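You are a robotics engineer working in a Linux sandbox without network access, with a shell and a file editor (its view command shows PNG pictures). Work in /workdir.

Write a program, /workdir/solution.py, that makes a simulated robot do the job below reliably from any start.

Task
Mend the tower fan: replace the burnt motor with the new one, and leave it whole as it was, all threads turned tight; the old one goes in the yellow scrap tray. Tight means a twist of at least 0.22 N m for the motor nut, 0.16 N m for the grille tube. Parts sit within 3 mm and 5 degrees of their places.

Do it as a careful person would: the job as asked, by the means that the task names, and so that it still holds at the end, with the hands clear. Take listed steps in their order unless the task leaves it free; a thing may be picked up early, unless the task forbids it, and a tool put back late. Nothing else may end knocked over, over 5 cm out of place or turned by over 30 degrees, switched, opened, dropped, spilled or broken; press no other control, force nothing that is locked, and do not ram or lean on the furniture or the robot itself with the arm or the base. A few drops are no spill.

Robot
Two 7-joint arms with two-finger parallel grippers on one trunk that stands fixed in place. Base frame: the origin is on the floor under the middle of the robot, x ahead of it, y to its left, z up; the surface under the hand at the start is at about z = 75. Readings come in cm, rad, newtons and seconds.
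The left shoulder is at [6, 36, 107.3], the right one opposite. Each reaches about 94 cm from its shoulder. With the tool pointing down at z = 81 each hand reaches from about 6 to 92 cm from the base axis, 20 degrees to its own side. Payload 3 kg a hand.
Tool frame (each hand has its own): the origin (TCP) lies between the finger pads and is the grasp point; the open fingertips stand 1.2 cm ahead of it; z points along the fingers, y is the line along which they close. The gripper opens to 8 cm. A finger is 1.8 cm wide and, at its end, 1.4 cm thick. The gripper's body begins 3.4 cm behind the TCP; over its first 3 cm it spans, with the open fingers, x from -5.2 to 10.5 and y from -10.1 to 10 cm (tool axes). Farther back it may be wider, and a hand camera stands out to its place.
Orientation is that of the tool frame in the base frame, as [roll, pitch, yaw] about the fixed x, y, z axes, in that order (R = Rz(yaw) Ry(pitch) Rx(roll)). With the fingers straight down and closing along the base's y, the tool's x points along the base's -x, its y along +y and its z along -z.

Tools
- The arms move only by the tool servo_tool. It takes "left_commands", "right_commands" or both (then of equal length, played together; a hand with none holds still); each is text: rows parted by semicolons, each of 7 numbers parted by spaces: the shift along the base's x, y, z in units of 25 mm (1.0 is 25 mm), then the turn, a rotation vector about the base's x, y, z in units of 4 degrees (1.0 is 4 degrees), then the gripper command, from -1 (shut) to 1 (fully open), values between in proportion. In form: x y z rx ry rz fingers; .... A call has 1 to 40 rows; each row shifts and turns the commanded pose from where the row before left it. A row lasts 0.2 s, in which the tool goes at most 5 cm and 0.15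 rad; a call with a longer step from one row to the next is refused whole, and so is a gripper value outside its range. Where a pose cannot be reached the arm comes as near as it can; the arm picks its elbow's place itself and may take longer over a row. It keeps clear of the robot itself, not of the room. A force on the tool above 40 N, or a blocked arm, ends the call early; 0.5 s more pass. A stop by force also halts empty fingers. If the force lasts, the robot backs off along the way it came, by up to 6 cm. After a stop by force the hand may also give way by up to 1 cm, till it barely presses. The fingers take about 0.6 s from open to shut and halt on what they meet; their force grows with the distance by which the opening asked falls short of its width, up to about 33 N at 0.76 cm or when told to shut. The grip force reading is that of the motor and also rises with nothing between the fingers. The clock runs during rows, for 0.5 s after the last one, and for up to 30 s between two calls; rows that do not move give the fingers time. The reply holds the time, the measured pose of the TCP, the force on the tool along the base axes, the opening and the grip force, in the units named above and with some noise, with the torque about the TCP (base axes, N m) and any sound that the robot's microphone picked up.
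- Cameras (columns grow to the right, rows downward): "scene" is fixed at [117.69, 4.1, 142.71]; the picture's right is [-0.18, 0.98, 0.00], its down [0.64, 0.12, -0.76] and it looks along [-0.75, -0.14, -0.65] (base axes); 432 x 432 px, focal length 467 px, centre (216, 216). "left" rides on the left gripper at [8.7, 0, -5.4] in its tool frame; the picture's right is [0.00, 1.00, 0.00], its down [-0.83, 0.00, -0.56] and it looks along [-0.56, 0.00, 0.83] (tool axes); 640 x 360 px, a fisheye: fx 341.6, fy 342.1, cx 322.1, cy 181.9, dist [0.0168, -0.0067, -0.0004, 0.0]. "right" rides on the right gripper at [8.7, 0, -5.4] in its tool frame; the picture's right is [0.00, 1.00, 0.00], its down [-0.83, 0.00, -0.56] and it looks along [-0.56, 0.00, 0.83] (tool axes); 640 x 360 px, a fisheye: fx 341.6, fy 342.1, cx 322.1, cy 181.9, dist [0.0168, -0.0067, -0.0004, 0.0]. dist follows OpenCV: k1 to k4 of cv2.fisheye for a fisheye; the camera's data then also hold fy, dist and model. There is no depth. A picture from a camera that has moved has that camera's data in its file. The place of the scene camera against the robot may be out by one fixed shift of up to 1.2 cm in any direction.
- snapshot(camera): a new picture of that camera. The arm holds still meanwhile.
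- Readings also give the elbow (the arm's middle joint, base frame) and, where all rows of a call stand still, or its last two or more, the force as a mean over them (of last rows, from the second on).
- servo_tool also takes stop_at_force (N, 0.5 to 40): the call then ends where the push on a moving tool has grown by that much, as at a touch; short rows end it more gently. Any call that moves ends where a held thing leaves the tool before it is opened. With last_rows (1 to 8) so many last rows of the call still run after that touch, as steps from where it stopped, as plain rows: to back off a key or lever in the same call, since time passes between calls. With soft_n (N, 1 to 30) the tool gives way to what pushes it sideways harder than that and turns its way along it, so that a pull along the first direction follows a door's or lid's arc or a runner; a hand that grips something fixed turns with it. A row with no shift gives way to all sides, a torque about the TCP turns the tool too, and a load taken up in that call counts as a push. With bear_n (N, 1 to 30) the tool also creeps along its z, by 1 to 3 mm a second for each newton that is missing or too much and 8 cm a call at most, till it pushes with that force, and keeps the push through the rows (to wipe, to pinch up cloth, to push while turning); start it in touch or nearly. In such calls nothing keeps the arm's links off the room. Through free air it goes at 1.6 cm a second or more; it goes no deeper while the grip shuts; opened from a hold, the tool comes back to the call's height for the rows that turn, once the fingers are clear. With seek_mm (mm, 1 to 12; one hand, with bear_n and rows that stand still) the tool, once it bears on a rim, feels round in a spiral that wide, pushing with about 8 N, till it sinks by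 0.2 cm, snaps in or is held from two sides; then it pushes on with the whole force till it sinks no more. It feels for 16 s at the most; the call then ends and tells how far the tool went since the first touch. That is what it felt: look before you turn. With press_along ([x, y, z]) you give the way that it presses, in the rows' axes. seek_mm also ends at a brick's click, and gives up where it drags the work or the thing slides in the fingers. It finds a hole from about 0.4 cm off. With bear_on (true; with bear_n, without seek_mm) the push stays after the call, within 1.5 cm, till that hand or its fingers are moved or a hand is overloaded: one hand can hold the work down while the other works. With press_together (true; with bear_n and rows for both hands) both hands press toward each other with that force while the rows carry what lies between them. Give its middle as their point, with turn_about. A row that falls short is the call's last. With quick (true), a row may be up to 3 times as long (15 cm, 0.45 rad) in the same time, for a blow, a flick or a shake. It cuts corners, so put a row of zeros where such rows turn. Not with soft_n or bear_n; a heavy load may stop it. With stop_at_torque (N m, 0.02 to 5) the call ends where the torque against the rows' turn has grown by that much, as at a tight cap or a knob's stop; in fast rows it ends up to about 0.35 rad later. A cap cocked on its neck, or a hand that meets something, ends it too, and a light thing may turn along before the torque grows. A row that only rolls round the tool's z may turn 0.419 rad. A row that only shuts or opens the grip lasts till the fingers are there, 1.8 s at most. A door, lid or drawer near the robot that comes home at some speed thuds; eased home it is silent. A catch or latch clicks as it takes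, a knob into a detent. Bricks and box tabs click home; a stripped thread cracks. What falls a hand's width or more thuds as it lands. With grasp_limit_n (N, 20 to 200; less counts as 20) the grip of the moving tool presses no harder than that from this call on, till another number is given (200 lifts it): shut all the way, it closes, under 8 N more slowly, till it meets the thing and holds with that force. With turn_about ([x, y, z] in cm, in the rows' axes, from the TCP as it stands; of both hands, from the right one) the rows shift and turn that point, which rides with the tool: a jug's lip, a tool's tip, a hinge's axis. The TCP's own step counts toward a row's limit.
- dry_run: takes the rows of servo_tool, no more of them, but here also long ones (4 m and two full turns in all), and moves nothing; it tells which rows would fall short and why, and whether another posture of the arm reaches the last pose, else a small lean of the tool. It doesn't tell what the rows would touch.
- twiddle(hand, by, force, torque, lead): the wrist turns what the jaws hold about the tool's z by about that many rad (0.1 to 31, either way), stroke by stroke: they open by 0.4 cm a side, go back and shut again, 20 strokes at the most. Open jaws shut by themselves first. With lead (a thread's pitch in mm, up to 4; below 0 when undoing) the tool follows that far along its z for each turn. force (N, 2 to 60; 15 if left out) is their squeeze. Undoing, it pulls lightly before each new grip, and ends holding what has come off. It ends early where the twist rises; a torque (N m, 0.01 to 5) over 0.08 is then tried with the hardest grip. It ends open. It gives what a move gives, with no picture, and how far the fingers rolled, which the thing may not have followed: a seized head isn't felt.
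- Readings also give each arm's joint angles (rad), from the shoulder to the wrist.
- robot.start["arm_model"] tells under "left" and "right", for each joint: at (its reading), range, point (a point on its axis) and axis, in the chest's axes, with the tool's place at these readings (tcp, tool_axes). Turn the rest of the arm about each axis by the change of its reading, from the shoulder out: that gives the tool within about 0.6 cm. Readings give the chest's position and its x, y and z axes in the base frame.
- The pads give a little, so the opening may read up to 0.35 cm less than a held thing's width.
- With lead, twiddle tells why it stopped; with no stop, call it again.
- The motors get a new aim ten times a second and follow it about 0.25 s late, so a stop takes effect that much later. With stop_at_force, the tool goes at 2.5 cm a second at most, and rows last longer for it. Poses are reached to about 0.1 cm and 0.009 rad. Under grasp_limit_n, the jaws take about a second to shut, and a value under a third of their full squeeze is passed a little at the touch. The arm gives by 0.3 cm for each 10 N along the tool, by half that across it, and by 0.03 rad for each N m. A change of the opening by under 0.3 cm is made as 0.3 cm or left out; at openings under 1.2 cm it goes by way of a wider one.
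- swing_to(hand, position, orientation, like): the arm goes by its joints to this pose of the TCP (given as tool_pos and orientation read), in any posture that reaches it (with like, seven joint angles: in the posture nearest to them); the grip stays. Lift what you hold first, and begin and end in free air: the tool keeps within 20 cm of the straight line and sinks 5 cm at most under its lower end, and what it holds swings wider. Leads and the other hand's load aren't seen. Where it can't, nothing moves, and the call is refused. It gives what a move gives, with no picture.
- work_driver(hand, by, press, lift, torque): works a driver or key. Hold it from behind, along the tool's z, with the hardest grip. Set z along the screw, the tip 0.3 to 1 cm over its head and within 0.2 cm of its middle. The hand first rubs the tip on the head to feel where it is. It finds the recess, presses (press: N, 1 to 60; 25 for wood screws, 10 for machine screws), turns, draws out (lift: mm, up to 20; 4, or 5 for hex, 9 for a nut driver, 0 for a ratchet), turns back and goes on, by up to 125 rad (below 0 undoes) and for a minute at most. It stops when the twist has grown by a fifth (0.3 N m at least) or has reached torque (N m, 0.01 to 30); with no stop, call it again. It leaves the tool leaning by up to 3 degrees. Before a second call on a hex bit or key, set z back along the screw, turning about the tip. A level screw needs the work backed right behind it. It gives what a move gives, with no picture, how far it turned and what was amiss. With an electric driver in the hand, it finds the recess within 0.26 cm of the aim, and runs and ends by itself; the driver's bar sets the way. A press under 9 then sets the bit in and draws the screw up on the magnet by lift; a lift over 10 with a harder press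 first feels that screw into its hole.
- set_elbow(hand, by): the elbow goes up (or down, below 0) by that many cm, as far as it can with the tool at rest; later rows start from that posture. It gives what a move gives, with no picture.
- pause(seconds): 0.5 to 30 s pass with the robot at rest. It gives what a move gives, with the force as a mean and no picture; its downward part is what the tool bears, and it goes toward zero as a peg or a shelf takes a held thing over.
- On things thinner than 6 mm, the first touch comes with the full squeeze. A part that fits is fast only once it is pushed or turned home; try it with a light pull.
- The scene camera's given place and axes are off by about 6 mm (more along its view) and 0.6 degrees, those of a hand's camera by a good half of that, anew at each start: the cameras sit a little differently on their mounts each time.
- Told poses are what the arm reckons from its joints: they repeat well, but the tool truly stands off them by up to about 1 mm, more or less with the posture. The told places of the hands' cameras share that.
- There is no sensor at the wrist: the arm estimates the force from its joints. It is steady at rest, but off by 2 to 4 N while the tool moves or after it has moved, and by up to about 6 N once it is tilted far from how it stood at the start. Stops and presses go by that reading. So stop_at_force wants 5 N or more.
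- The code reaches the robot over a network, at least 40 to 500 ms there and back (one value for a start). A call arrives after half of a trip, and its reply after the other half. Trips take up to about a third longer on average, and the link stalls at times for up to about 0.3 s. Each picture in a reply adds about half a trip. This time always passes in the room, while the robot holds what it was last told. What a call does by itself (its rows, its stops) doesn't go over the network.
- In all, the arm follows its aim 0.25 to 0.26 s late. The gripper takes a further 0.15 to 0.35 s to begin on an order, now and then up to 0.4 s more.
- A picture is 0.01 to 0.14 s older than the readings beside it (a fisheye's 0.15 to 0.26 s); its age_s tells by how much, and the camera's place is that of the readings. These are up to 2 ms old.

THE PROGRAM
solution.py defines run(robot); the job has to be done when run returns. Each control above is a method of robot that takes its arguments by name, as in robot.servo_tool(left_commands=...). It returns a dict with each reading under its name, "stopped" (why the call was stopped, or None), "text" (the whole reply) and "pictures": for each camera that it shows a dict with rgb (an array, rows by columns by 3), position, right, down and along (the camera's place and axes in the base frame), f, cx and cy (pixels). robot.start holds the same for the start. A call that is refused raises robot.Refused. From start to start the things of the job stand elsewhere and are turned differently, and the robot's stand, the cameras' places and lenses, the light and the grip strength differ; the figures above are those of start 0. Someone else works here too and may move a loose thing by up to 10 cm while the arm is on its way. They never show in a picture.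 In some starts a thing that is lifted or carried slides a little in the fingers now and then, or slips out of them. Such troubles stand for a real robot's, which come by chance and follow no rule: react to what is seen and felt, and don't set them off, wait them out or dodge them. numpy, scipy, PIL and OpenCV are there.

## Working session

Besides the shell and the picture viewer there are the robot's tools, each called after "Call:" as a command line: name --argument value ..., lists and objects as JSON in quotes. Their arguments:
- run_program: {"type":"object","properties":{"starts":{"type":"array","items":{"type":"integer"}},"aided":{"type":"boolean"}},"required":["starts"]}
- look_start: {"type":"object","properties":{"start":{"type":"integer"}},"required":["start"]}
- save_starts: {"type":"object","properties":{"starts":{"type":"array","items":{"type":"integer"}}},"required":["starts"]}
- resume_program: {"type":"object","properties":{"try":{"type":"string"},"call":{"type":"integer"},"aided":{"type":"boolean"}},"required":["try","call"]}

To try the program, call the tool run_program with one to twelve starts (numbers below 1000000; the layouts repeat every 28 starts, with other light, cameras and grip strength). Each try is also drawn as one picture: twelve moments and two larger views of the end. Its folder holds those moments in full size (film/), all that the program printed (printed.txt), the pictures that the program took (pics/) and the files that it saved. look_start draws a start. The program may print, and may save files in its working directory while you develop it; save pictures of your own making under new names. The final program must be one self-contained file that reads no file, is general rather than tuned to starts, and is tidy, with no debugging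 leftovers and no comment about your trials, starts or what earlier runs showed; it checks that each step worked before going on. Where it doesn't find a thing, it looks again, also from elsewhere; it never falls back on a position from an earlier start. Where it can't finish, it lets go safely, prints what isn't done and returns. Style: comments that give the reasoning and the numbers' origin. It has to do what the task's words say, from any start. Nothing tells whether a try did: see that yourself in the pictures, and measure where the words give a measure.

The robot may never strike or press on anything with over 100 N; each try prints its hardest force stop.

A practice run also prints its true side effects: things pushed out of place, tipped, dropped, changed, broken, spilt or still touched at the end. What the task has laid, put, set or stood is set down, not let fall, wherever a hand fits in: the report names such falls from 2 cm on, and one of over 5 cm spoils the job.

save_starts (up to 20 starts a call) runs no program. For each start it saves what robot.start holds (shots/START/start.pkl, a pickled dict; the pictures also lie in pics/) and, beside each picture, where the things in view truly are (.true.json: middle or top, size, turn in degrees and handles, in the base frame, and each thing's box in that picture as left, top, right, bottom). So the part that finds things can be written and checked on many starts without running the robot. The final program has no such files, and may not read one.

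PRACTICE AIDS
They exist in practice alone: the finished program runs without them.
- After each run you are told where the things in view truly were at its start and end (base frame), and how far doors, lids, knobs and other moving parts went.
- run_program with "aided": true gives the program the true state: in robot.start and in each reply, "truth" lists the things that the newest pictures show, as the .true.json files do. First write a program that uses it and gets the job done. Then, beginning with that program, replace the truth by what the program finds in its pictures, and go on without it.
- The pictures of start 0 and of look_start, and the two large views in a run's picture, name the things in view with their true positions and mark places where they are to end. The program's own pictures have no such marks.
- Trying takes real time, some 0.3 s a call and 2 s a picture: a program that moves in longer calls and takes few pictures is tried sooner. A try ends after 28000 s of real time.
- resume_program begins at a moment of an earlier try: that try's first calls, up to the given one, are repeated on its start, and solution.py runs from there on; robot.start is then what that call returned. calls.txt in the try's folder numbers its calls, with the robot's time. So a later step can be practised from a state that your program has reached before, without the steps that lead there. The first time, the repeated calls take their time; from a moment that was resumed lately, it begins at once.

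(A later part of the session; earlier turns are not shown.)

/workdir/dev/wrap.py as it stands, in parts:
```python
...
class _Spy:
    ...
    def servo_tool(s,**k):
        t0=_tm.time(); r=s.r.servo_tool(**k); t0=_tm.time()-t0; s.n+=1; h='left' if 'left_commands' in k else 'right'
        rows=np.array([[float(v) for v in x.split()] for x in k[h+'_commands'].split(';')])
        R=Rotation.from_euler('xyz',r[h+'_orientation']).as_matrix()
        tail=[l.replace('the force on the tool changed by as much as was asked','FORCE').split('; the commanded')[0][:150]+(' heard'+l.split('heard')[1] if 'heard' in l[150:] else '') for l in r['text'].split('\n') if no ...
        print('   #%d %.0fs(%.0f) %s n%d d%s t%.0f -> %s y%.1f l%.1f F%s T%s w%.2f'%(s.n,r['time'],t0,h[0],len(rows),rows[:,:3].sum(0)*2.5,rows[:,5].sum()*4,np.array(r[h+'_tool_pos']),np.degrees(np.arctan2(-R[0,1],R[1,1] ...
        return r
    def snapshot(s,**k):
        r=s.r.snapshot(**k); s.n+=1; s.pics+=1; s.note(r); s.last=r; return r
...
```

Call:
run_program --starts '[2,3,4,11]' --aided true

```text
start 2: the program ran to its end; ended at 273 s after 122 calls; force stops 0; side effects: tf sleeve is still touched; picture: runs/025_start2/film.png
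truly, at the start (base frame, cm): tower fan base middle [73.9, 12.1, 77.0], turned -81.0 degrees; new motor middle [64.0, 0.3, 77.4], turned 99.0 degrees; blower drum middle [73.9, 12.1, 86.5], turned -81.0 degrees; grille tube middle [73.9, 12.1, 84.2], turned -81.0 degrees; top cap middle [73.9, 12.1, 91.5], turned -81.0 degrees; yellow scrap tray top [80.3, -10.0, 75.4], turned -64.0 degrees
truly, at the end (base frame, cm): tower fan base middle [73.8, 12.3, 77.0], turned -80.0 degrees; new motor middle [64.0, 0.3, 77.4], turned 99.0 degrees; motor sleeve middle [72.1, 60.2, 77.5], turned -39.0 degrees; blower drum middle [80.2, 46.1, 80.1], turned -53.0 degrees; motor nut middle [65.9, -7.8, 76.6], turned -11.0 degrees; grille tube middle [73.9, 30.1, 81.6], turned -44.0 degrees; top cap middle [73.9, 30.1, 88.9], turned -41.0 degrees; burnt motor middle [73.8, 12.3, 80.0], turned -78.0 degrees; yellow scrap tray top [80.3, -10.0, 75.4], turned -64.0 degrees
9 err[-0.12  0.02 -0.07] tilt0 yaw-79.0
   #114 254s(2) l n3 d[ 0.02  0.09 -0.04] t0 -> [73.67 12.33 85.43] y-19.5 l0.0 F[-1.  -1.7  1.5] T[ 0.11 -0.19 -0.07] w5.04 
   #115 257s(3) l n11 d[ 0.01 -0.01 -4.68] t0 -> [73.66 12.38 80.67] y-19.5 l0.0 F[0.9 0.2 1. ] T[-0.15  0.1  -0.19] w5.04 stop_at_force=8 
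   #116 258s(3) l n1 d[0. 0. 0.] t0 -> [73.65 12.34 80.68] y-19.5 l0.1 F[ 0.7 -1.6 -0.3] T[-0.04 -0.03 -0.28] w3.25 
   #117 261s(4) l n7 d[0.  0.  1.6] t0 -> [73.72 12.33 82.32] y-19.5 l0.1 F[ 0.  -0.8 -1.4] T[-0.07 -0.07 -0.15] w3.25 stop_at_force=15 
   #118 look 
      held motor sleeve change [ 0.05 -0.   -0.27] -1.1deg e0.89 c0.98 fit err[-0.28  0.01  0.09] tilt0 yaw-79.0 nominal err[-0.22 -0.01 -0.18] tilt0 yaw-79.0
   #119 264s(7) l n12 d[ 0.  0. 11.] t0 -> [73.64 12.31 93.27] y-19.5 l0.0 F[-2.4  0.   0.2] T[-0.04 -0.28 -0.19] w3.25 
   #120 look 
      held motor sleeve change [-0.05  0.   -0.19] -0.1deg e0.91 c0.93 fit err[-0.15  0.06  0.03] tilt1 yaw-79.0 nominal err[-0.2   0.08 -0.16] tilt1 yaw-79.0
   #121 273s(17) l n35 d[ -1.68  47.68 -15.24] t39 -> [71.98 60.06 78.09] y20.2 l0.0 F[ 0.1 -0.6  2.6] T[-0.11 -0.04 -0.08] w3.25 
   #122 look 
      held motor sleeve change [-0.07  0.   -0.1 ] 3.0deg e0.84 c0.84 fit err[-0.02  0.01 -0.09] tilt0 yaw-39.0 nominal err[-0.13 -0.03 -0.19] tilt0 yaw-39.0
again: the motor sleeve slid in the fingers
again: there is no room for the motor sleeve in the table
again: there is no room for the motor sleeve in the table
again: there is no room for the motor sleeve in the table
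again: there is no room for the motor sleeve in the table
again: there is no room for the motor sleeve in the table
again: there is no room for the motor sleeve in the table
again: there is no room for the motor sleeve in the table
Not done: bringing the motor sleeve to the table, and all that follows it (there is no room for the motor sleeve in the table).
again: there is no room for the motor sleeve in the table
again: there is no room for the motor sleeve in the table
again: there is no room for the motor sleeve in the table
again: there is no room for the motor sleeve in the table
again: there is no room for the motor sleeve in the table
again: there is no room for the motor sleeve in the table
again: there is no room for the motor sleeve in the table
again: there is no room for the motor sleeve in the table
The hand could not be drawn back (there is no room for the motor sleeve in the table).
REAL 664 s, cpu 10 s, calls 122, pics 23

start 3: the program ran to its end; ended at 141 s after 74 calls; force stops 0; side effects: tf cap is still touched; picture: runs/025_start3/film.png
truly, at the start (base frame, cm): tower fan base middle [77.0, 13.6, 77.0], turned -151.0 degrees; new motor middle [63.4, 12.8, 77.4], turned 68.0 degrees; blower drum middle [77.0, 13.6, 86.5], turned -151.0 degrees; grille tube middle [77.0, 13.6, 84.2], turned -151.0 degrees; top cap middle [77.0, 13.6, 91.5], turned -151.0 degrees; yellow scrap tray top [59.5, -8.2, 75.4], turned -170.0 degrees; yellow scrap tray middle [59.5, -8.2, 76.7], turned -170.0 degrees
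truly, at the end (base frame, cm): tower fan base middle [77.0, 13.6, 77.0], turned -150.0 degrees; new motor middle [63.4, 12.8, 77.4], turned 68.0 degrees; blower drum middle [77.0, 13.6, 86.5], turned -150.0 degrees; bearing plate middle [77.0, 13.5, 91.9], turned 70.0 degrees; grille tube middle [77.0, 13.5, 84.8], turned 71.0 degrees; top cap middle [71.8, 30.0, 90.5], turned -9.0 degrees; yellow scrap tray top [59.5, -8.2, 75.4], turned -170.0 degrees; tower fan leaflet middle [98.1, 4.3, 88.3], turned -124.0 degrees; yellow scrap tray middle [59.5, -8.2, 76.7], turned -170.0 degrees
e tube is not seen in the fingers
Not done: bringing the grille tube to the table, and all that follows it (the grille tube is not seen in the fingers).
   #59 126s(3) l n3 d[0.01 0.01 0.  ] t0 -> [72.   30.02 88.82] y-5.0 l-0.1 F[ 0.3 -0.9 -0.4] T[0.21 0.09 0.04] w5.67 
   #60 look 
      held grille tube FAILED e0.36 c0.32 fit  nominal err[-5.1  16.41 -1.75] tilt0 yaw71.0
again: the grille tube is not seen in the fingers
   #61 128s(3) l n3 d[ 0.   -0.02  0.01] t-0 -> [72.   30.02 88.82] y-5.0 l-0.1 F[ 0.3 -0.9 -0.4] T[0.21 0.08 0.04] w5.67 
   #62 look 
      held grille tube FAILED e0.36 c0.33 fit  nominal err[-5.1  16.4  -1.75] tilt0 yaw71.0
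again: the grille tube is not seen in the fingers
   #63 130s(3) l n3 d[ 0.   -0.02  0.01] t-0 -> [72.   30.02 88.82] y-5.0 l-0.1 F[ 0.3 -0.9 -0.4] T[0.21 0.08 0.04] w5.67 
   #64 look 
      held grille tube FAILED e0.36 c0.33 fit  nominal err[-5.1  16.4  -1.75] tilt0 yaw71.0
again: the grille tube is not seen in the fingers
   #65 132s(3) l n3 d[ 0.   -0.02  0.01] t-0 -> [72.01 29.93 88.82] y-5.5 l0.0 F[-0.4 -0.9 -0.9] T[0.24 0.02 0.  ] w5.67 
   #66 look 
      held grille tube FAILED e0.36 c0.33 fit  nominal err[-5.09 16.36 -1.75] tilt0 yaw71.0
again: the grille tube is not seen in the fingers
   #67 134s(3) l n3 d[-0.01  0.07  0.01] t0 -> [72.02 30.   88.79] y-5.0 l0.4 F[-0.6 -1.5 -1.1] T[ 0.21 -0.06 -0.07] w5.67 
   #68 look 
      held grille tube FAILED e0.36 c0.32 fit  nominal err[-5.14 16.38 -1.79] tilt0 yaw71.0
again: the grille tube is not seen in the fingers
   #69 136s(3) l n3 d[-0.02  0.    0.04] t-0 -> [72.02 30.01 88.89] y-5.5 l-0.1 F[-1.5 -1.4 -0.7] T[ 0.23 -0.26 -0.02] w5.67 
   #70 look 
      held grille tube FAILED e0.35 c0.33 fit  nominal err[-5.1  16.36 -1.66] tilt0 yaw71.0
again: the grille tube is not seen in the fingers
   #71 138s(3) l n3 d[-0.02 -0.01 -0.06] t0 -> [72.01 30.   88.81] y-5.0 l-0.1 F[-1.4 -1.6 -0.2] T[ 0.23 -0.32 -0.01] w5.67 
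   #72 look 
      held grille tube FAILED e0.36 c0.33 fit  nominal err[-5.1  16.36 -1.77] tilt0 yaw71.0
again: the grille tube is not seen in the fingers
   #73 140s(3) l n3 d[-0.01  0.    0.02] t-0 -> [72.01 30.   88.81] y-5.0 l-0.1 F[-1.5 -1.7 -0.2] T[ 0.23 -0.32 -0.02] w5.67 
   #74 look 
      held grille tube FAILED e0.36 c0.32 fit  nominal err[-5.09 16.36 -1.77] tilt0 yaw71.0
again: the grille tube is not seen in the fingers
The hand could not be drawn back (the grille tube is not seen in the fingers).
REAL 365 s, cpu 13 s, calls 74, pics 22

start 4: the program ran to its end; ended at 381 s after 166 calls; force stops 0; side effects: none; picture: runs/025_start4/film.png
truly, at the start (base frame, cm): tower fan base middle [73.5, 18.3, 77.0], turned -117.0 degrees; new motor middle [65.1, 27.5, 77.4], turned 106.0 degrees; blower drum middle [73.5, 18.3, 86.5], turned -117.0 degrees; grille tube middle [73.5, 18.3, 84.2], turned -117.0 degrees; top cap middle [73.5, 18.3, 91.5], turned -117.0 degrees; yellow scrap tray top [66.0, -9.6, 75.4], turned -107.0 degrees; yellow scrap tray middle [66.0, -9.6, 76.7], turned -107.0 degrees
truly, at the end (base frame, cm): tower fan base middle [73.5, 18.1, 77.0], turned -114.0 degrees; new motor middle [65.1, 27.5, 77.4], turned 106.0 degrees; motor sleeve middle [72.0, 6.0, 75.8], turned -151.0 degrees; blower drum middle [79.9, 33.9, 80.1], turned -101.0 degrees; motor nut middle [53.9, -6.0, 76.6], turned 39.0 degrees; grille tube middle [55.9, 11.9, 81.6], turned 98.0 degrees; top cap middle [55.9, 11.9, 88.9], turned 102.0 degrees; burnt motor middle [65.9, -9.5, 77.8], turned -136.0 degrees; yellow scrap tray top [66.0, -9.6, 75.4], turned -107.0 degrees
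.   -0.01 -0.02] t-0 -> [65.95 -9.55 83.02] y-37.2 l0.0 F[-0.2  0.8 -0.3] T[-0.2  -0.15 -0.02] w2.35 
   #148 look 
      held burnt motor change [ 0.06 -0.   -0.09] -1.0deg e0.81 c0.76 fit err[ 0.09 -0.02  0.15] tilt0 yaw-136.0 nominal err[ 0.15 -0.06  0.05] tilt0 yaw-136.0
   #149 329s(6) l n10 d[ 0.    0.   -4.02] t0 -> [65.95 -9.53 78.95] y-37.6 l-0.3 F[-0.2  0.1  0.8] T[-0.09  0.02  0.12] w2.35 stop_at_force=8 
   #150 332s(4) l n13 d[ 0.    0.   -1.35] t0 -> [65.92 -9.51 78.43] y-37.6 l-0.3 F[0.  0.3 2. ] T[-0.09  0.06  0.09] w2.35 stop_at_force=5 stopped in row 7 (left hand): FORCE
   #151 333s(2) l n1 d[0. 0. 0.] t0 -> [65.92 -9.51 78.44] y-37.6 l-0.3 F[-0.2  0.6  1.9] T[-0.1   0.05  0.09] w4.13 
   #152 335s(3) l n7 d[0.   0.   4.76] t0 -> [65.89 -9.5  83.16] y-37.6 l-0.3 F[0.5 0.3 1.6] T[ 0.06 -0.03  0.07] w4.13 
   #153 look 
      sight burnt motor None e0.87 c0.34 FAILED
   #154 339s(4) l n14 d[-7.89  6.01 22.84] t0 -> [ 57.96  -3.51 105.99] y-37.0 l-0.2 F[0.3 0.6 0.8] T[-0.09  0.11  0.07] w4.13 
   #155 look 
      sight base [73.79 18.14 75.  ] e0.99 c0.93 err[0.29 0.04 0.  ] tilt0 yaw-114.0
   #156 346s(7) l n18 d[ 4.82 -3.61  0.01] t90 -> [ 62.75  -7.15 106.05] y52.6 l0.4 F[-1.1  0.8  1.7] T[-0.07 -0.17 -0.01] w4.13 
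   #157 look TRAY [66.1  -9.69 75.  ]
      sight base [73.78 18.22 75.  ] e0.96 c0.87 err[0.28 0.12 0.  ] tilt0 yaw-114.0
   #158 356s(11) l n34 d[ 0.03  0.03 -0.05] t-180 -> [ 62.74  -7.14 106.03] y-127.2 l0.2 F[-1.1  0.1  0.6] T[-0.06 -0.26 -0.03] w4.13 
   #159 look 
      sight base None nothing FAILED
   #160 363s(7) l n21 d[ 4.85 20.15 -0.03] t107 -> [ 67.63  13.   106.03] y-20.6 l-0.4 F[-0.5  0.5  0.6] T[ 0.03 -0.19  0.17] w4.13 
   #161 look 
      sight base [73.68 18.03 75.  ] e0.98 c0.94 err[ 0.18 -0.07  0.  ] tilt0 yaw-114.0
   #162 368s(5) l n9 d[-21.46   1.27  -0.03] t-8 -> [ 46.13  14.33 105.98] y-28.4 l0.0 F[0.  1.3 1.2] T[-0.13 -0.27  0.16] w4.13 
   #163 look 
      sight base [73.88 18.   75.  ] e0.97 c0.90 err[ 0.38 -0.1   0.  ] tilt0 yaw-114.0
   #164 374s(6) l n14 d[ 16.78 -30.13   0.02] t-14 -> [ 62.92 -15.88 105.98] y-42.6 l0.1 F[-0.5  1.4 -0.6] T[-0.17  0.05  0.14] w4.13 
   #165 look 
      sight base None nothing FAILED
Not done: bringing the burnt motor to the tray, and all that follows it (the burnt motor is nowhere to be seen).
   #166 381s(8) l n20 d[-20.9   45.77   8.31] t33 -> [ 42.08  29.91 114.27] y-9.5 l0.2 F[0.4 0.4 0.8] T[-0.17  0.12  0.09] w4.13 
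REAL 824 s, cpu 21 s, calls 166, pics 36

start 11: the program ran to its end; ended at 343 s after 153 calls; force stops 0; side effects: none; picture: runs/025_start11/film.png
truly, at the start (base frame, cm): tower fan base middle [72.9, 6.4, 77.0], turned -121.0 degrees; new motor middle [60.0, -0.1, 77.4], turned 125.0 degrees; blower drum middle [72.9, 6.4, 86.5], turned -121.0 degrees; grille tube middle [72.9, 6.4, 84.2], turned -121.0 degrees; top cap middle [72.9, 6.4, 91.5], turned -121.0 degrees; yellow scrap tray top [68.3, -12.5, 75.4], turned -102.0 degrees; yellow scrap tray middle [68.3, -12.5, 76.7], turned -102.0 degrees
truly, at the end (base frame, cm): tower fan base middle [73.0, 6.6, 77.0], turned -119.0 degrees; new motor middle [60.0, -0.1, 77.4], turned 125.0 degrees; motor sleeve middle [66.3, 48.1, 75.8], turned -68.0 degrees; blower drum middle [80.1, 39.9, 80.1], turned -93.0 degrees; motor nut middle [62.1, 10.1, 76.6], turned -66.0 degrees; grille tube middle [72.0, 24.0, 81.6], turned 44.0 degrees; top cap middle [72.0, 24.0, 88.9], turned 45.0 degrees; burnt motor middle [67.0, -12.5, 77.8], turned -105.0 degrees; yellow scrap tray top [68.3, -12.5, 75.4], turned -102.0 degrees
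 #135 look 
      held burnt motor change [-0.   -0.01 -0.21] -1.0deg e0.72 c0.96 fit err[-0.09  0.11  0.16] tilt1 yaw-120.0 nominal err[-0.08  0.11 -0.06] tilt1 yaw-120.0
   #136 297s(7) l n15 d[ -6.11 -19.18   0.87] t15 -> [ 66.77 -12.4   83.01] y-8.7 l0.0 F[ 1.4  0.7 -0.4] T[-0.16 -0.04 -0.11] w2.34 
   #137 look 
      held burnt motor change [-0.02 -0.01 -0.21] -0.8deg e0.77 c0.83 fit err[-0.06  0.09  0.16] tilt1 yaw-105.0 nominal err[-0.07  0.1  -0.05] tilt1 yaw-105.0
   #138 300s(5) l n10 d[ 0.    0.   -4.06] t0 -> [ 66.82 -12.42  78.98] y-8.8 l0.0 F[ 0.   0.6 -0.2] T[-0.04 -0.03  0.03] w2.34 stop_at_force=8 
   #139 303s(5) l n13 d[ 0.    0.   -1.43] t0 -> [ 66.82 -12.46  78.3 ] y-8.8 l0.0 F[0.6 0.2 1. ] T[ 0.13 -0.26  0.01] w2.34 stop_at_force=5 stopped in row 10 (left hand): FORCE
   #140 304s(2) l n1 d[0. 0. 0.] t0 -> [ 66.82 -12.46  78.3 ] y-8.8 l0.0 F[0.5 0.3 1. ] T[ 0.12 -0.29  0.  ] w4.12 
   #141 306s(2) l n7 d[0.  0.  4.9] t0 -> [ 66.8  -12.43  83.19] y-8.8 l0.0 F[ 0.7 -0.5 -0.6] T[ 0.07 -0.2   0.08] w4.12 
   #142 look 
      sight burnt motor None e0.92 c0.36 FAILED
   #143 310s(5) l n16 d[-7.73  6.19 22.81] t-30 -> [ 59.04  -6.29 105.98] y-38.1 l-0.1 F[ 1.3  0.1 -0.9] T[ 0.06 -0.25 -0.28] w4.12 
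   #144 look 
      sight base [72.98  6.76 75.  ] e1.00 c0.99 err[-0.02  0.16  0.  ] tilt0 yaw-119.0
   #145 317s(7) l n18 d[ 4.73 -3.69  0.02] t90 -> [ 63.8   -9.98 105.91] y51.4 l0.2 F[ 1.3 -0.5  0.6] T[-0.19 -0.06 -0.06] w4.12 
   #146 look 
      sight base [73.07  6.77 75.  ] e1.00 c0.98 err[0.07 0.17 0.  ] tilt0 yaw-119.0
   #147 326s(11) l n34 d[-0.03 -0.    0.09] t-180 -> [ 63.8  -10.   105.99] y-128.4 l0.1 F[0.  1.2 0. ] T[-0.03 -0.28  0.11] w4.12 
   #148 look 
      sight base None nothing FAILED
   #149 333s(7) l n20 d[8.69 7.12 0.01] t98 -> [ 72.47  -2.94 105.99] y-30.5 l-0.2 F[-0.3  0.1  0.4] T[-0.12 -0.23 -0.05] w4.12 
   #150 look 
      sight base [72.96  6.72 75.  ] e1.00 c0.98 err[-0.04  0.12  0.  ] tilt0 yaw-119.0
   #151 337s(3) l n7 d[-3.83 13.31  0.01] t8 -> [ 68.69  10.42 105.99] y-22.1 l-0.3 F[-0.7  0.4  0.5] T[ 0.   -0.22  0.13] w4.12 
   #152 look 
      sight base [72.96  6.7  75.  ] e0.98 c0.99 err[-0.04  0.1   0.  ] tilt0 yaw-119.0
Not done: bringing the burnt motor to the tray, and all that follows it (the burnt motor is nowhere to be seen).
   #153 343s(6) l n14 d[-26.69  19.45   8.29] t12 -> [ 41.95  29.89 114.26] y-10.0 l0.3 F[-0.4  1.3 -0.4] T[-0.13 -0.24  0.1 ] w4.12 
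REAL 749 s, cpu 18 s, calls 153, pics 33
```

```bash
cd /workdir; cut -c1-200 runs/025_start3/printed.txt | sed -n 10,62p
```

```text
   #9 look 
      calibrated left [ 0.    0.29  0.05 -0.27  0.02 -0.02] err[-0.07 -0.1   0.  ] tilt0 yaw-151.0
bringing the grille tube to the table
   #10 26s(2) l n1 d[0. 0. 0.] t0 -> [76.5  13.62 99.98] y162.7 l-0.1 F[-0.3 -0.5  1.6] T[ 0.02 -0.1  -0.02] w7.41 
   #11 34s(7) l n36 d[ 0.43 -0.12 -3.98] t180 -> [76.83 13.62 96.02] y-18.0 l-0.1 F[-0.2 -2.  -0.8] T[ 0.25 -0.17 -0.05] w7.41 
   #12 look 
      sight base [76.92 13.5  75.  ] e1.00 c1.00 err[-0.08 -0.1   0.  ] tilt0 yaw-151.0
      sight grille tube [76.95 13.49 77.59] e0.98 c0.92 err[-0.05 -0.11 -0.01] tilt0 yaw-151.0
   #13 36s(2) l n3 d[ 0.12 -0.13 -0.02] t0 -> [76.95 13.48 95.98] y-17.5 l-0.1 F[ 1.  -2.3  0.8] T[ 0.35  0.04 -0.06] w7.41 
   #14 39s(4) l n14 d[-0.    0.01 -6.27] t0 -> [76.96 13.47 89.74] y-17.5 l-0.1 F[-0.5 -1.4  1. ] T[ 0.16 -0.13  0.12] w7.41 stop_at_force=8 
   #15 40s(1) l n1 d[0. 0. 0.] t0 -> [76.96 13.47 89.76] y-17.5 l-0.1 F[-0.5 -1.3  1.1] T[ 0.15 -0.13  0.12] w7.41 
   #16 42s(2) l n7 d[0.  0.  0.3] t-121 -> [76.96 13.5  90.02] y-139.0 l-0.1 F[0.1 0.1 1.1] T[ 0.07 -0.05 -0.07] w7.41 
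   #17 43s(1) l n2 d[-0.04 -0.   -0.26] t0 -> [76.96 13.52 89.83] y-138.4 l-0.1 F[ 0.4 -1.4  1.7] T[ 0.25 -0.04 -0.07] w7.41 
   #18 45s(6) l n1 d[0. 0. 0.] t0 -> [76.95 13.52 89.84] y-138.4 l-0.1 F[ 0.  -1.3  1.6] T[ 0.25 -0.06 -0.07] w5.61 
   #19 47s(9) l n6 d[0. 0. 0.] t0 -> [76.96 13.51 89.83] y-138.4 l0.0 F[-2.8  1.  18. ] T[ 0.33  0.14 -0.11] w5.61 bear_n=18 
   #20 51s(21) l n18 d[0. 0. 0.] t216 -> [77.06 13.7  89.96] y77.6 l-0.1 F[-3.3  2.6 19.3] T[ 0.33  0.3  -0.06] w5.61 bear_n=18 
   #21 53s(7) l n1 d[0. 0. 0.] t0 -> [77.06 13.71 89.96] y77.5 l-0.1 F[ 0.1 -0.8 -0.1] T[ 0.13 -0.08 -0.04] w7.41 
   #22 56s(8) l n11 d[0.   0.   0.88] t-216 -> [76.9  13.46 89.62] y-139.0 l0.0 F[-0.8 -1.9  0.6] T[ 0.28 -0.15 -0.04] w7.41 
   #23 57s(2) l n2 d[0.02 0.04 0.34] t0 -> [76.9  13.57 89.92] y-138.6 l-0.0 F[-0.1 -0.6  0. ] T[ 0.13 -0.03 -0.11] w7.41 
   #24 59s(6) l n1 d[0. 0. 0.] t0 -> [76.93 13.51 89.9 ] y-138.6 l0.0 F[ 0.3 -0.8  0. ] T[ 0.09 -0.04 -0.13] w5.70 
   #25 63s(20) l n18 d[0. 0. 0.] t216 -> [77.05 13.74 90.08] y77.4 l-0.1 F[0.4 2.4 8. ] T[ 0.24 -0.24 -0.05] w5.70 bear_n=8 
   #26 64s(6) l n1 d[0. 0. 0.] t0 -> [77.04 13.76 90.08] y77.5 l-0.1 F[ 0.4 -2.   0. ] T[ 0.25 -0.19 -0.07] w7.41 
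   #27 67s(3) l n11 d[0.   0.   0.54] t-216 -> [76.92 13.58 90.02] y-139.3 l-0.0 F[ 0.4 -1.7  0.3] T[ 0.18 -0.04  0.07] w7.41 
   #28 68s(1) l n2 d[-0.   -0.08  0.06] t0 -> [76.95 13.48 90.14] y-139.0 l0.1 F[ 1.1  0.7 -0.2] T[-0.09 -0.03  0.07] w7.41 
   #29 70s(7) l n1 d[0. 0. 0.] t0 -> [76.93 13.51 90.14] y-138.9 l0.1 F[ 1.1  0.9 -0.1] T[-0.09  0.    0.07] w5.64 
   #30 75s(23) l n19 d[0. 0. 0.] t216 -> [77.03 13.7  90.34] y77.4 l-0.3 F[-0.4  4.1  9.5] T[0.07 0.19 0.01] w5.64 bear_n=8 
   #31 76s(6) l n1 d[0. 0. 0.] t0 -> [77.04 13.73 90.33] y77.3 l-0.2 F[ 0.4 -0.4  0.1] T[0.02 0.08 0.02] w7.44 
   #32 80s(3) l n11 d[0.   0.   0.59] t-216 -> [76.91 13.49 90.36] y-139.1 l0.2 F[ 0.7 -1.4 -0.8] T[ 0.2   0.01 -0.01] w7.44 
   #33 81s(1) l n2 d[ 0.01  0.01 -0.03] t0 -> [76.91 13.47 90.33] y-138.5 l0.1 F[-0.3 -0.6  0.4] T[ 0.09 -0.13 -0.01] w7.44 
   #34 82s(6) l n1 d[0. 0. 0.] t0 -> [76.9  13.48 90.33] y-138.5 l0.1 F[-0.2 -0.5  0.5] T[ 0.09 -0.14 -0.02] w5.67 
   #35 87s(20) l n18 d[0. 0. 0.] t216 -> [77.04 13.65 90.5 ] y77.3 l-0.2 F[-1.   1.7  7.5] T[ 0.44 -0.04 -0.06] w5.67 bear_n=8 
   #36 88s(5) l n1 d[0. 0. 0.] t0 -> [77.04 13.65 90.51] y77.3 l-0.3 F[ 0.9 -1.  -1.5] T[ 0.25 -0.12 -0.02] w7.47 
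   #37 91s(4) l n11 d[0.   0.   0.53] t-216 -> [76.93 13.45 90.42] y-138.9 l0.4 F[-0.4 -0.1 -0.1] T[ 0.05 -0.08  0.05] w7.47 
   #38 92s(1) l n2 d[-0.01  0.05  0.05] t0 -> [76.91 13.49 90.46] y-138.5 l0.3 F[-0.8 -0.8  0.5] T[ 0.13 -0.14  0.01] w7.47 
   #39 94s(6) l n1 d[0. 0. 0.] t0 -> [76.92 13.5  90.46] y-138.4 l0.1 F[-0.8 -1.5  0.5] T[ 0.22 -0.15  0.01] w5.70 
   #40 98s(20) l n18 d[0. 0. 0.] t216 -> [76.99 13.6  90.43] y77.3 l-0.4 F[0.  2.1 6.8] T[ 0.27 -0.06 -0.01] w5.67 bear_n=8 
   #41 101s(9) l n8 d[0.  0.  1.8] t0 -> [76.96 13.52 91.71] y77.3 l0.0 F[ 0.2 -1.4 -1. ] T[ 0.15 -0.04  0.05] w5.67 stop_at_force=15 heard: pop
   #42 look 
      held grille tube change [-0.08  0.    0.19] -1.7deg e0.85 c0.94 fit err[-0.18 -0.18  0.96] tilt0 yaw71.0 nominal err[-0.16 -0.09  1.14] tilt0 yaw71.0
   #43 105s(9) l n15 d[ 0.  0. 14.] t0 -> [ 76.92  13.59 105.72] y77.3 l0.0 F[-0.3 -1.7 -0.3] T[ 0.08 -0.14 -0.05] w5.67 
   #44 look 
      held grille tube FAILED e0.45 c0.60 fit  nominal err[-0.17 -0.06 15.2 ] tilt0 yaw71.0
again: the grille tube is not seen in the fingers
   #45 112s(11) l n26 d[ -4.92  16.41 -16.89] t-83 -> [72.   29.88 88.83] y-5.3 l0.0 F[ 1.  -1.2 -0.3] T[ 0.2  -0.04 -0.09] w5.67 
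   #46 look 
      held grille tube FAILED e0.36 c0.32 fit  nominal err[-5.09 16.3  -1.71] tilt0 yaw71.0
again: the grille tube is not seen in the fingers
   #47 114s(3) l n3 d[0.   0.12 0.  ] t0 -> [71.99 30.   88.85] y-5.3 l0.0 F[ 0.4 -1.4  0.3] T[ 0.22 -0.09 -0.1 ] w5.67 
   #48 look 
      held grille tube FAILED e0.35 c0.33 fit  nominal err[-5.12 16.41 -1.69] tilt0 yaw71.0
again: the grille tube is not seen in the fingers
   #49 116s(3) l n3 d[ 0.01  0.   -0.02] t0 -> [71.99 30.   88.85] y-5.3 l-0.2 F[ 0.3 -2.2 -0.7] T[ 0.27 -0.13 -0.09] w5.67 
   #50 look 
```

```bash
cd /workdir && grep -h "held\|calibrated\|sight" runs/025_start{2,4,11}/printed.txt | cut -c7-170 | grep -v "sight base" ; grep -h -A3 "stop_at_force=15" runs/025_start{2,4,11}/printed.txt | grep "=15" | cut -c1-170
```

```text
calibrated left [ 0.34 -0.25 -0.39 -0.11  0.01  0.01] err[-0.07  0.06  0.  ] tilt0 yaw-81.0
sight grille tube [73.79 12.14 77.61] e0.98 c0.88 err[-0.11  0.04  0.01] tilt0 yaw-81.0
held grille tube change [ 0.03  0.01 -0.1 ] -0.4deg e0.94 c0.94 fit err[-0.15 -0.05  0.04] tilt0 yaw36.0 nominal err[-0.13  0.02 -0.06] tilt0 yaw36.0
held grille tube change [ 0.05  0.   -0.12] -0.4deg e0.97 c1.00 fit err[-0.06 -0.03 -0.02] tilt0 yaw36.0 nominal err[-0.04  0.06 -0.14] tilt0 yaw36.0
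held grille tube change [ 0.06  0.01 -0.13] -0.4deg e1.00 c0.93 fit err[-0.2   0.05  0.01] tilt0 yaw-44.0 nominal err[-0.1   0.03 -0.12] tilt0 yaw-44.0
sight grille tube [73.82 30.09 75.  ] e0.98 c0.90 err[-0.08 -0.01  0.  ] tilt0 yaw-44.0
sight blower drum [73.68 12.26 81.43] e0.80 c0.75 err[-0.12 -0.04  0.08] tilt0 yaw-80.0
held blower drum change [-0.08 -0.    0.06] 0.3deg e0.99 c0.55 fit err[-0.13 -0.   -0.09] tilt0 yaw-80.0 nominal err[-0.22  0.04 -0.03] tilt0 yaw-80.0
held blower drum change [-0.08 -0.    0.06] 0.4deg e0.98 c0.66 fit err[-0.19  0.02 -0.17] tilt0 yaw-80.0 nominal err[-0.28  0.05 -0.12] tilt0 yaw-80.0
held blower drum change [-0.08 -0.    0.06] 0.3deg e0.97 c0.73 fit err[-0.14 -0.01 -0.12] tilt0 yaw-53.0 nominal err[-0.23 -0.02 -0.06] tilt0 yaw-53.0
sight blower drum [80.13 46.11 75.  ] e0.84 c0.83 err[-0.07  0.01  0.05] tilt0 yaw-53.0
sight motor nut [73.68 12.23 77.99] e0.77 c0.77 err[-0.12  0.03 -0.01] tilt0 yaw-80.0
held motor nut change [ 0.16 -0.   -0.03] -0.5deg e0.64 c1.00 fit err[-0.07  0.02 -0.04] tilt0 yaw101.0 nominal err[-0.03  0.19 -0.07] tilt0 yaw101.0
held motor nut change [ 0.15  0.   -0.  ] -0.8deg e0.58 c1.00 fit err[-0.13 -0.05 -0.07] tilt1 yaw101.0 nominal err[-0.08  0.11 -0.07] tilt1 yaw101.0
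held motor nut change [ 0.17  0.01 -0.02] -0.5deg e0.59 c0.95 fit err[-0.11 -0.   -0.03] tilt0 yaw-11.0 nominal err[ 0.03 -0.12 -0.05] tilt0 yaw-11.0
sight motor nut [65.7  -7.76 75.  ] e0.73 c0.92 err[-0.2   0.04  0.  ] tilt0 yaw-11.0
sight motor sleeve [73.68 12.32 79.25] e0.92 c0.99 err[-0.12  0.02 -0.07] tilt0 yaw-79.0
held motor sleeve change [ 0.05 -0.   -0.27] -1.1deg e0.89 c0.98 fit err[-0.28  0.01  0.09] tilt0 yaw-79.0 nominal err[-0.22 -0.01 -0.18] tilt0 yaw-79.0
held motor sleeve change [-0.05  0.   -0.19] -0.1deg e0.91 c0.93 fit err[-0.15  0.06  0.03] tilt1 yaw-79.0 nominal err[-0.2   0.08 -0.16] tilt1 yaw-79.0
held motor sleeve change [-0.07  0.   -0.1 ] 3.0deg e0.84 c0.84 fit err[-0.02  0.01 -0.09] tilt0 yaw-39.0 nominal err[-0.13 -0.03 -0.19] tilt0 yaw-39.0
calibrated left [ 0.07 -0.04 -0.26 -0.12 -0.13  0.01] err[ 0.15 -0.07  0.  ] tilt0 yaw-117.0
sight grille tube [73.61 18.23 77.63] e0.98 c0.82 err[ 0.11 -0.07  0.03] tilt0 yaw-117.0
held grille tube change [ 0.02 -0.   -0.15] -0.6deg e0.93 c0.97 fit err[ 0.1  -0.14 -0.04] tilt0 yaw-156.0 nominal err[ 0.11 -0.06 -0.18] tilt0 yaw-156.0
held grille tube change [ 0.05 -0.01 -0.18] -0.5deg e0.97 c0.98 fit err[ 0.07 -0.16  0.02] tilt0 yaw-156.0 nominal err[ 0.08 -0.06 -0.16] tilt0 yaw-156.0
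held grille tube change [ 0.06 -0.   -0.21] -0.5deg e1.00 c0.98 fit err[ 0.01 -0.01  0.12] tilt0 yaw98.0 nominal err[ 0.11 -0.05 -0.09] tilt0 yaw98.0
sight grille tube [55.97 11.8  75.  ] e0.95 c0.94 err[ 0.07 -0.1   0.  ] tilt0 yaw98.0
sight blower drum [73.66 18.14 81.48] e0.80 c0.92 err[ 0.06 -0.06  0.13] tilt0 yaw-114.0
held blower drum change [ 0.04 -0.03  0.12] -0.1deg e0.85 c0.81 fit err[ 0.11 -0.09 -0.08] tilt0 yaw-114.0 nominal err[ 0.16 -0.07  0.04] tilt0 yaw-114.0
held blower drum change [ 0.05 -0.02  0.11] -0.1deg e0.81 c0.80 fit err[ 0.08 -0.06 -0.16] tilt0 yaw-101.0 nominal err[ 0.13 -0.03 -0.05] tilt0 yaw-101.0
sight blower drum [80.04 33.85 75.  ] e0.78 c0.94 err[ 0.14 -0.05  0.05] tilt0 yaw-101.0
sight motor nut [73.66 18.12 78.03] e0.63 c0.97 err[ 0.06 -0.08  0.03] tilt0 yaw-114.0
held motor nut change [ 0.35 -0.   -0.27] 5.0deg e0.61 c0.99 fit err[ 0.06 -0.19  0.22] tilt0 yaw66.0 nominal err[ 0.11  0.08 -0.05] tilt0 yaw66.0
sight motor nut [73.68 18.01 78.66] e0.68 c0.99 err[0.08 0.01 0.06] tilt0 yaw65.0
held motor nut change [ 0.12  0.01 -0.08] 0.1deg e0.59 c0.99 fit err[ 0.05 -0.05  0.08] tilt0 yaw65.0 nominal err[ 0.16 -0.08 -0.  ] tilt0 yaw65.0
held motor nut change [ 0.11  0.01 -0.06] -1.3deg e0.57 c1.00 fit err[ 0.07 -0.06  0.  ] tilt0 yaw65.0 nominal err[ 0.19 -0.1  -0.05] tilt0 yaw65.0
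held motor nut change [ 0.14  0.01 -0.11] 0.2deg e0.62 c0.91 fit err[ 0.04 -0.05  0.05] tilt0 yaw39.0 nominal err[ 0.14 -0.15 -0.07] tilt0 yaw39.0
sight motor nut [54.02 -6.07 75.  ] e0.60 c0.87 err[ 0.12 -0.07  0.  ] tilt0 yaw39.0
sight motor sleeve [73.56 18.05 79.34] e0.89 c1.00 err[ 0.06 -0.05  0.02] tilt0 yaw-112.0
held motor sleeve change [ 0.14  0.   -0.2 ] -1.0deg e0.86 c0.95 fit err[-0.01  0.01  0.1 ] tilt1 yaw-112.0 nominal err[ 0.13 -0.03 -0.1 ] tilt1 yaw-112.0
held motor sleeve change [ 0.11 -0.   -0.15] 0.5deg e0.93 c0.91 fit err[0.04 0.04 0.04] tilt0 yaw-151.0 nominal err[ 0.1  -0.04 -0.11] tilt0 yaw-151.0
sight motor sleeve [72.09  5.92 75.  ] e0.98 c0.93 err[ 0.09 -0.08 -0.02] tilt0 yaw-151.0
sight burnt motor [73.59 18.03 77.7 ] e0.87 c0.93 err[ 0.09 -0.07  0.1 ] tilt0 yaw-113.0
held burnt motor change [ 0.11 -0.   -0.12] -1.5deg e0.72 c0.99 fit err[0.04 0.   0.08] tilt0 yaw-113.0 nominal err[ 0.16 -0.03 -0.04] tilt0 yaw-113.0
held burnt motor change [ 0.07 -0.   -0.1 ] -0.9deg e0.82 c0.65 fit err[ 0.06 -0.    0.14] tilt0 yaw-136.0 nominal err[ 0.12 -0.05  0.04] tilt0 yaw-136.0
held burnt motor change [ 0.08 -0.   -0.1 ] -0.6deg e0.82 c0.65 fit err[ 0.08 -0.01  0.16] tilt0 yaw-136.0 nominal err[ 0.15 -0.06  0.05] tilt0 yaw-136.0
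held burnt motor change [ 0.06 -0.   -0.09] -1.0deg e0.81 c0.76 fit err[ 0.09 -0.02  0.15] tilt0 yaw-136.0 nominal err[ 0.15 -0.06  0.05] tilt0 yaw-136.0
sight burnt motor None e0.87 c0.34 FAILED
calibrated left [-0.16 -0.15  0.32 -0.27 -0.11  0.03] err[-0.01  0.06  0.  ] tilt0 yaw-121.0
sight grille tube [72.86  6.48 77.61] e0.99 c0.91 err[-0.04  0.08  0.01] tilt0 yaw-121.0
held grille tube change [ 0.04 -0.   -0.15] -0.4deg e0.95 c0.98 fit err[0.01 0.07 0.05] tilt0 yaw126.0 nominal err[ 0.03  0.15 -0.1 ] tilt0 yaw126.0
held grille tube change [ 0.05 -0.   -0.16] -0.4deg e0.97 c0.99 fit err[-0.04  0.09  0.01] tilt0 yaw126.0 nominal err[-0.02  0.17 -0.15] tilt0 yaw126.0
held grille tube change [ 0.05  0.   -0.17] -0.3deg e1.00 c1.00 fit err[-0.11  0.14  0.06] tilt0 yaw44.0 nominal err[-0.02  0.12 -0.1 ] tilt0 yaw44.0
sight grille tube [71.97 24.17 75.  ] e0.99 c0.93 err[-0.03  0.17  0.  ] tilt0 yaw44.0
sight blower drum [72.85  6.63 81.45] e0.84 c0.76 err[-0.05  0.13  0.1 ] tilt0 yaw-120.0
held blower drum change [-0.04 -0.05  0.05] 0.7deg e0.83 c0.60 fit err[-0.03  0.08 -0.12] tilt1 yaw-120.0 nominal err[-0.07  0.15 -0.07] tilt1 yaw-120.0
held blower drum change [-0.04 -0.05  0.05] 0.7deg e0.86 c0.65 fit err[-0.04  0.09 -0.11] tilt1 yaw-120.0 nominal err[-0.09  0.17 -0.06] tilt1 yaw-120.0
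held blower drum change [-0.04 -0.04  0.05] 0.6deg e0.86 c0.59 fit err[-0.02  0.16 -0.09] tilt0 yaw-93.0 nominal err[-0.08  0.2  -0.04] tilt0 yaw-93.0
sight blower drum [80.11 40.04 75.  ] e0.85 c0.72 err[0.01 0.14 0.05] tilt0 yaw-93.0
sight motor nut [72.88  6.57 78.01] e0.74 c0.79 err[-0.02  0.07  0.01] tilt0 yaw-120.0
held motor nut change [ 0.03 -0.   -0.05] -2.6deg e0.66 c0.94 fit err[-0.04  0.1  -0.04] tilt0 yaw60.0 nominal err[-0.02  0.17 -0.09] tilt0 yaw60.0
held motor nut change [ 0.03 -0.01 -0.05] -2.8deg e0.65 c0.97 fit err[-0.04  0.05 -0.05] tilt0 yaw60.0 nominal err[-0.02  0.13 -0.1 ] tilt0 yaw60.0
held motor nut change [ 0.07  0.02 -0.11] -0.3deg e0.69 c0.89 fit err[-0.03  0.11 -0.02] tilt0 yaw-66.0 nominal err[-0.01  0.04 -0.13] tilt0 yaw-66.0
sight motor nut [62.12 10.14 75.  ] e0.72 c0.88 err[0.02 0.04 0.  ] tilt0 yaw-66.0
sight motor sleeve [72.86  6.67 79.3 ] e0.94 c1.00 err[-0.04  0.07 -0.02] tilt0 yaw-119.0
held motor sleeve change [ 0.03 -0.   -0.24] -1.6deg e0.81 c0.97 fit err[-0.22  0.23  0.06] tilt0 yaw-119.0 nominal err[-0.18  0.21 -0.18] tilt0 yaw-119.0
held motor sleeve change [-0.04 -0.   -0.2 ] -1.4deg e0.86 c0.94 fit err[-0.09  0.13  0.  ] tilt1 yaw-119.0 nominal err[-0.11  0.14 -0.2 ] tilt1 yaw-119.0
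held motor sleeve change [-0.03  0.   -0.18] 0.2deg e0.93 c0.88 fit err[-0.1   0.03 -0.01] tilt0 yaw-68.0 nominal err[-0.12  0.02 -0.19] tilt0 yaw-68.0
sight motor sleeve [66.25 48.19 75.  ] e0.97 c0.92 err[-0.05  0.09 -0.02] tilt0 yaw-68.0
sight burnt motor [72.9   6.69 77.65] e0.88 c0.94 err[-0.1   0.19  0.05] tilt0 yaw-119.0
held burnt motor change [-0.   -0.01 -0.21] -1.0deg e0.72 c0.96 fit err[-0.09  0.11  0.16] tilt1 yaw-120.0 nominal err[-0.08  0.11 -0.06] tilt1 yaw-120.0
held burnt motor change [-0.02 -0.01 -0.21] -0.8deg e0.77 c0.83 fit err[-0.06  0.09  0.16] tilt1 yaw-105.0 nominal err[-0.07  0.1  -0.05] tilt1 yaw-105.0
sight burnt motor None e0.92 c0.36 FAILED
   #41 102s(9) l n8 d[0.   0.   1.77] t0 -> [73.71 12.14 91.35] y75.7 l0.1 F[ 1.2 -1.4 -2.2] T[ 0.    0.06 -0.17] w5.63 stop_at_force=15 
   #58 134s(4) l n7 d[0.  0.  1.6] t0 -> [73.69 12.24 90.63] y-19.5 l-0.1 F[ 0.1 -0.7 -2.9] T[-0.02  0.06 -0.12] w4.00 stop_at_force=15 
   #100 231s(7) l n8 d[0.   0.   1.84] t0 -> [73.74 12.19 82.2 ] y75.8 l0.2 F[-1.6  0.1 -1.8] T[-0.15 -0.09 -0.17] w4.42 stop_at_force=15 
   #117 261s(4) l n7 d[0.  0.  1.6] t0 -> [73.72 12.33 82.32] y-19.5 l0.1 F[ 0.  -0.8 -1.4] T[-0.07 -0.07 -0.15] w3.25 stop_at_force=15 
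   #41 106s(11) l n8 d[0.   0.   1.87] t0 -> [73.62 18.21 91.46] y80.1 l-0.1 F[-2.   0.3 -1.4] T[-0.06 -0.37 -0.01] w5.56 stop_at_force=15 
   #58 141s(5) l n7 d[0.  0.  1.6] t0 -> [73.68 18.21 90.68] y-14.6 l0.0 F[-0.7 -0.8 -0.2] T[-0.09 -0.14 -0.02] w3.97 stop_at_force=15 
   #98 237s(7) l n8 d[0.  0.  1.9] t0 -> [73.65 18.13 82.23] y80.0 l-0.1 F[ 0.2 -0.2  0.4] T[-0.12  0.06  0.09] w4.32 stop_at_force=15 
   #109 258s(5) l n7 d[0.  0.  1.6] t0 -> [73.69 18.1  82.79] y-14.7 l-0.0 F[0.  0.6 0.1] T[-0.05 -0.05  0.11] w4.40 stop_at_force=15 
   #126 290s(5) l n7 d[0.  0.  1.6] t0 -> [73.58 18.04 82.41] y-15.0 l0.1 F[-0.5  0.8 -0.1] T[ 0.01 -0.12  0.33] w3.21 stop_at_force=15 
   #141 316s(5) l n7 d[0.  0.  1.6] t0 -> [73.55 18.08 82.28] y-14.7 l-0.1 F[-1.   0.7 -0.5] T[ 0.09 -0.03  0.07] w2.35 stop_at_force=15 
   #41 101s(11) l n8 d[0.   0.   1.91] t0 -> [72.85  6.42 91.69] y71.2 l-0.0 F[-0.6  0.5 -1.2] T[-0.02 -0.17 -0.09] w5.60 stop_at_force=15 
   #58 132s(4) l n7 d[0.  0.  1.6] t0 -> [72.91  6.64 90.7 ] y-23.8 l0.3 F[ 0.6  0.1 -0.3] T[-0.06 -0.18  0.  ] w4.01 stop_at_force=15 
   #100 229s(6) l n8 d[0.   0.   1.89] t0 -> [72.89  6.53 82.52] y71.2 l-0.1 F[0.4 0.5 0. ] T[-0.19 -0.22 -0.2 ] w4.41 stop_at_force=15 
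   #117 259s(5) l n7 d[0.  0.  1.6] t0 -> [72.91  6.65 82.47] y-24.0 l-0.2 F[ 0.6  0.5 -0.1] T[-0.12 -0.08 -0.1 ] w3.21 stop_at_force=15 
   #134 293s(4) l n7 d[0.  0.  1.6] t0 -> [72.9   6.72 82.08] y-23.8 l-0.0 F[ 0.9 -0.4 -0.7] T[-0.27  0.08  0.01] w2.34 stop_at_force=15 
```

```bash
cd /workdir && sed -n 38,44p runs/025_start3/calls.txt | cut -c1-200; cat > solution.py <<'E'
import numpy as np
def run(robot):
    def st(r,tag):
        t={x['name']:x for x in robot.snapshot(camera='scene')['truth']+robot.snapshot(camera='left')['truth']}
        print(tag,r['left_tool_pos'],r['left_ft_force'],r['left_grip_width'],[(k[-4:],t[k]['centre'][2],t[k]['yaw']) for k in ('tower fan base','grille tube','top cap') if k in t],r['text'].split('heard')[1][:20] if 'heard' in r['text'] else '')
    r=robot.servo_tool(left_commands='0 0 0 0 0 0 -1;0 0 0 0 0 0 -1;0 0 0 0 0 0 -1'); st(r,'0')
    for i in range(9):
        r=robot.servo_tool(left_commands='0 0 0.06 0 0 0 -1;0 0 0 0 0 0 -1;0 0 0 0 0 0 -1;0 0 0 0 0 0 -1'); st(r,i)
E
```

```text
38 92.2 s servo_tool
39 94.2 s servo_tool
40 98.4 s servo_tool
41 100.7 s servo_tool
42 100.8 s snapshot
43 104.9 s servo_tool
44 105.0 s snapshot
```

Call:
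resume_program --try "runs/025_start3" --call 40 --aided true

```text
start 3: the program ran to its end; ended at 118 s after 30 calls; force stops 0; side effects: tf shell is still touched; tf cap is still touched; picture: runs/026_start3/film.png
truly, at the start (base frame, cm): tower fan base middle [77.0, 13.6, 77.0], turned -151.0 degrees; new motor middle [63.4, 12.8, 77.4], turned 68.0 degrees; blower drum middle [77.0, 13.6, 86.5], turned -151.0 degrees; grille tube middle [77.0, 13.6, 84.2], turned -151.0 degrees; top cap middle [77.0, 13.6, 91.5], turned -151.0 degrees; yellow scrap tray top [59.5, -8.2, 75.4], turned -170.0 degrees; yellow scrap tray middle [59.5, -8.2, 76.7], turned -170.0 degrees
truly, at the end (base frame, cm): tower fan base middle [77.0, 13.6, 77.0], turned -150.0 degrees; new motor middle [63.4, 12.8, 77.4], turned 68.0 degrees; blower drum middle [77.0, 13.6, 86.5], turned -150.0 degrees; motor nut middle [77.0, 13.6, 79.6], turned -150.0 degrees; grille tube middle [76.9, 13.5, 85.6], turned 73.0 degrees; top cap middle [76.9, 13.3, 92.9], turned 74.0 degrees; yellow scrap tray top [59.5, -8.2, 75.4], turned -170.0 degrees; tower fan leaflet middle [98.1, 4.3, 88.3], turned -124.0 degrees; yellow scrap tray middle [59.5, -8.2, 76.7], turned -170.0 degrees
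0 [77.01, 13.57, 90.46] [-0.3, 1.7, 7.1] 5.7 [('base', 77.0, -150.0), ('tube', 84.8, 73.0), (' cap', 92.1, 74.0)] 
0 [76.99, 13.57, 90.46] [0.0, 0.7, 4.8] 5.67 [('base', 77.0, -150.0), ('tube', 84.8, 73.0), (' cap', 92.1, 74.0)] 
1 [76.98, 13.59, 90.46] [0.9, 0.7, 3.2] 5.67 [('base', 77.0, -150.0), ('tube', 84.8, 73.0), (' cap', 92.1, 74.0)] 
2 [76.94, 13.57, 90.46] [2.0, 0.2, 1.5] 5.67 [('base', 77.0, -150.0), ('tube', 84.8, 73.0), (' cap', 92.1, 74.0)] 
3 [76.97, 13.56, 90.46] [1.1, 0.1, -0.4] 5.67 [('base', 77.0, -150.0), ('tube', 84.8, 73.0), (' cap', 92.1, 74.0)] 
4 [76.94, 13.55, 90.62] [-0.6, -1.7, -1.5] 5.67 [('base', 77.0, -150.0), ('tube', 85.0, 73.0), (' cap', 92.3, 74.0)] 
5 [76.95, 13.55, 90.76] [-0.4, -0.7, -1.7] 5.67 [('base', 77.0, -150.0), ('tube', 85.2, 73.0), (' cap', 92.4, 74.0)] 
6 [76.97, 13.55, 90.9] [-0.5, -1.2, -2.0] 5.67 [('base', 77.0, -150.0), ('tube', 85.3, 73.0), (' cap', 92.6, 74.0)] 
7 [76.95, 13.54, 91.06] [-1.2, -0.9, -2.2] 5.67 [('base', 77.0, -150.0), ('tube', 85.5, 73.0), (' cap', 92.7, 74.0)] 
8 [76.95, 13.54, 91.23] [-1.4, 0.0, -1.7] 5.67 [('base', 77.0, -150.0), ('tube', 85.6, 73.0), (' cap', 92.9, 74.0)]
```

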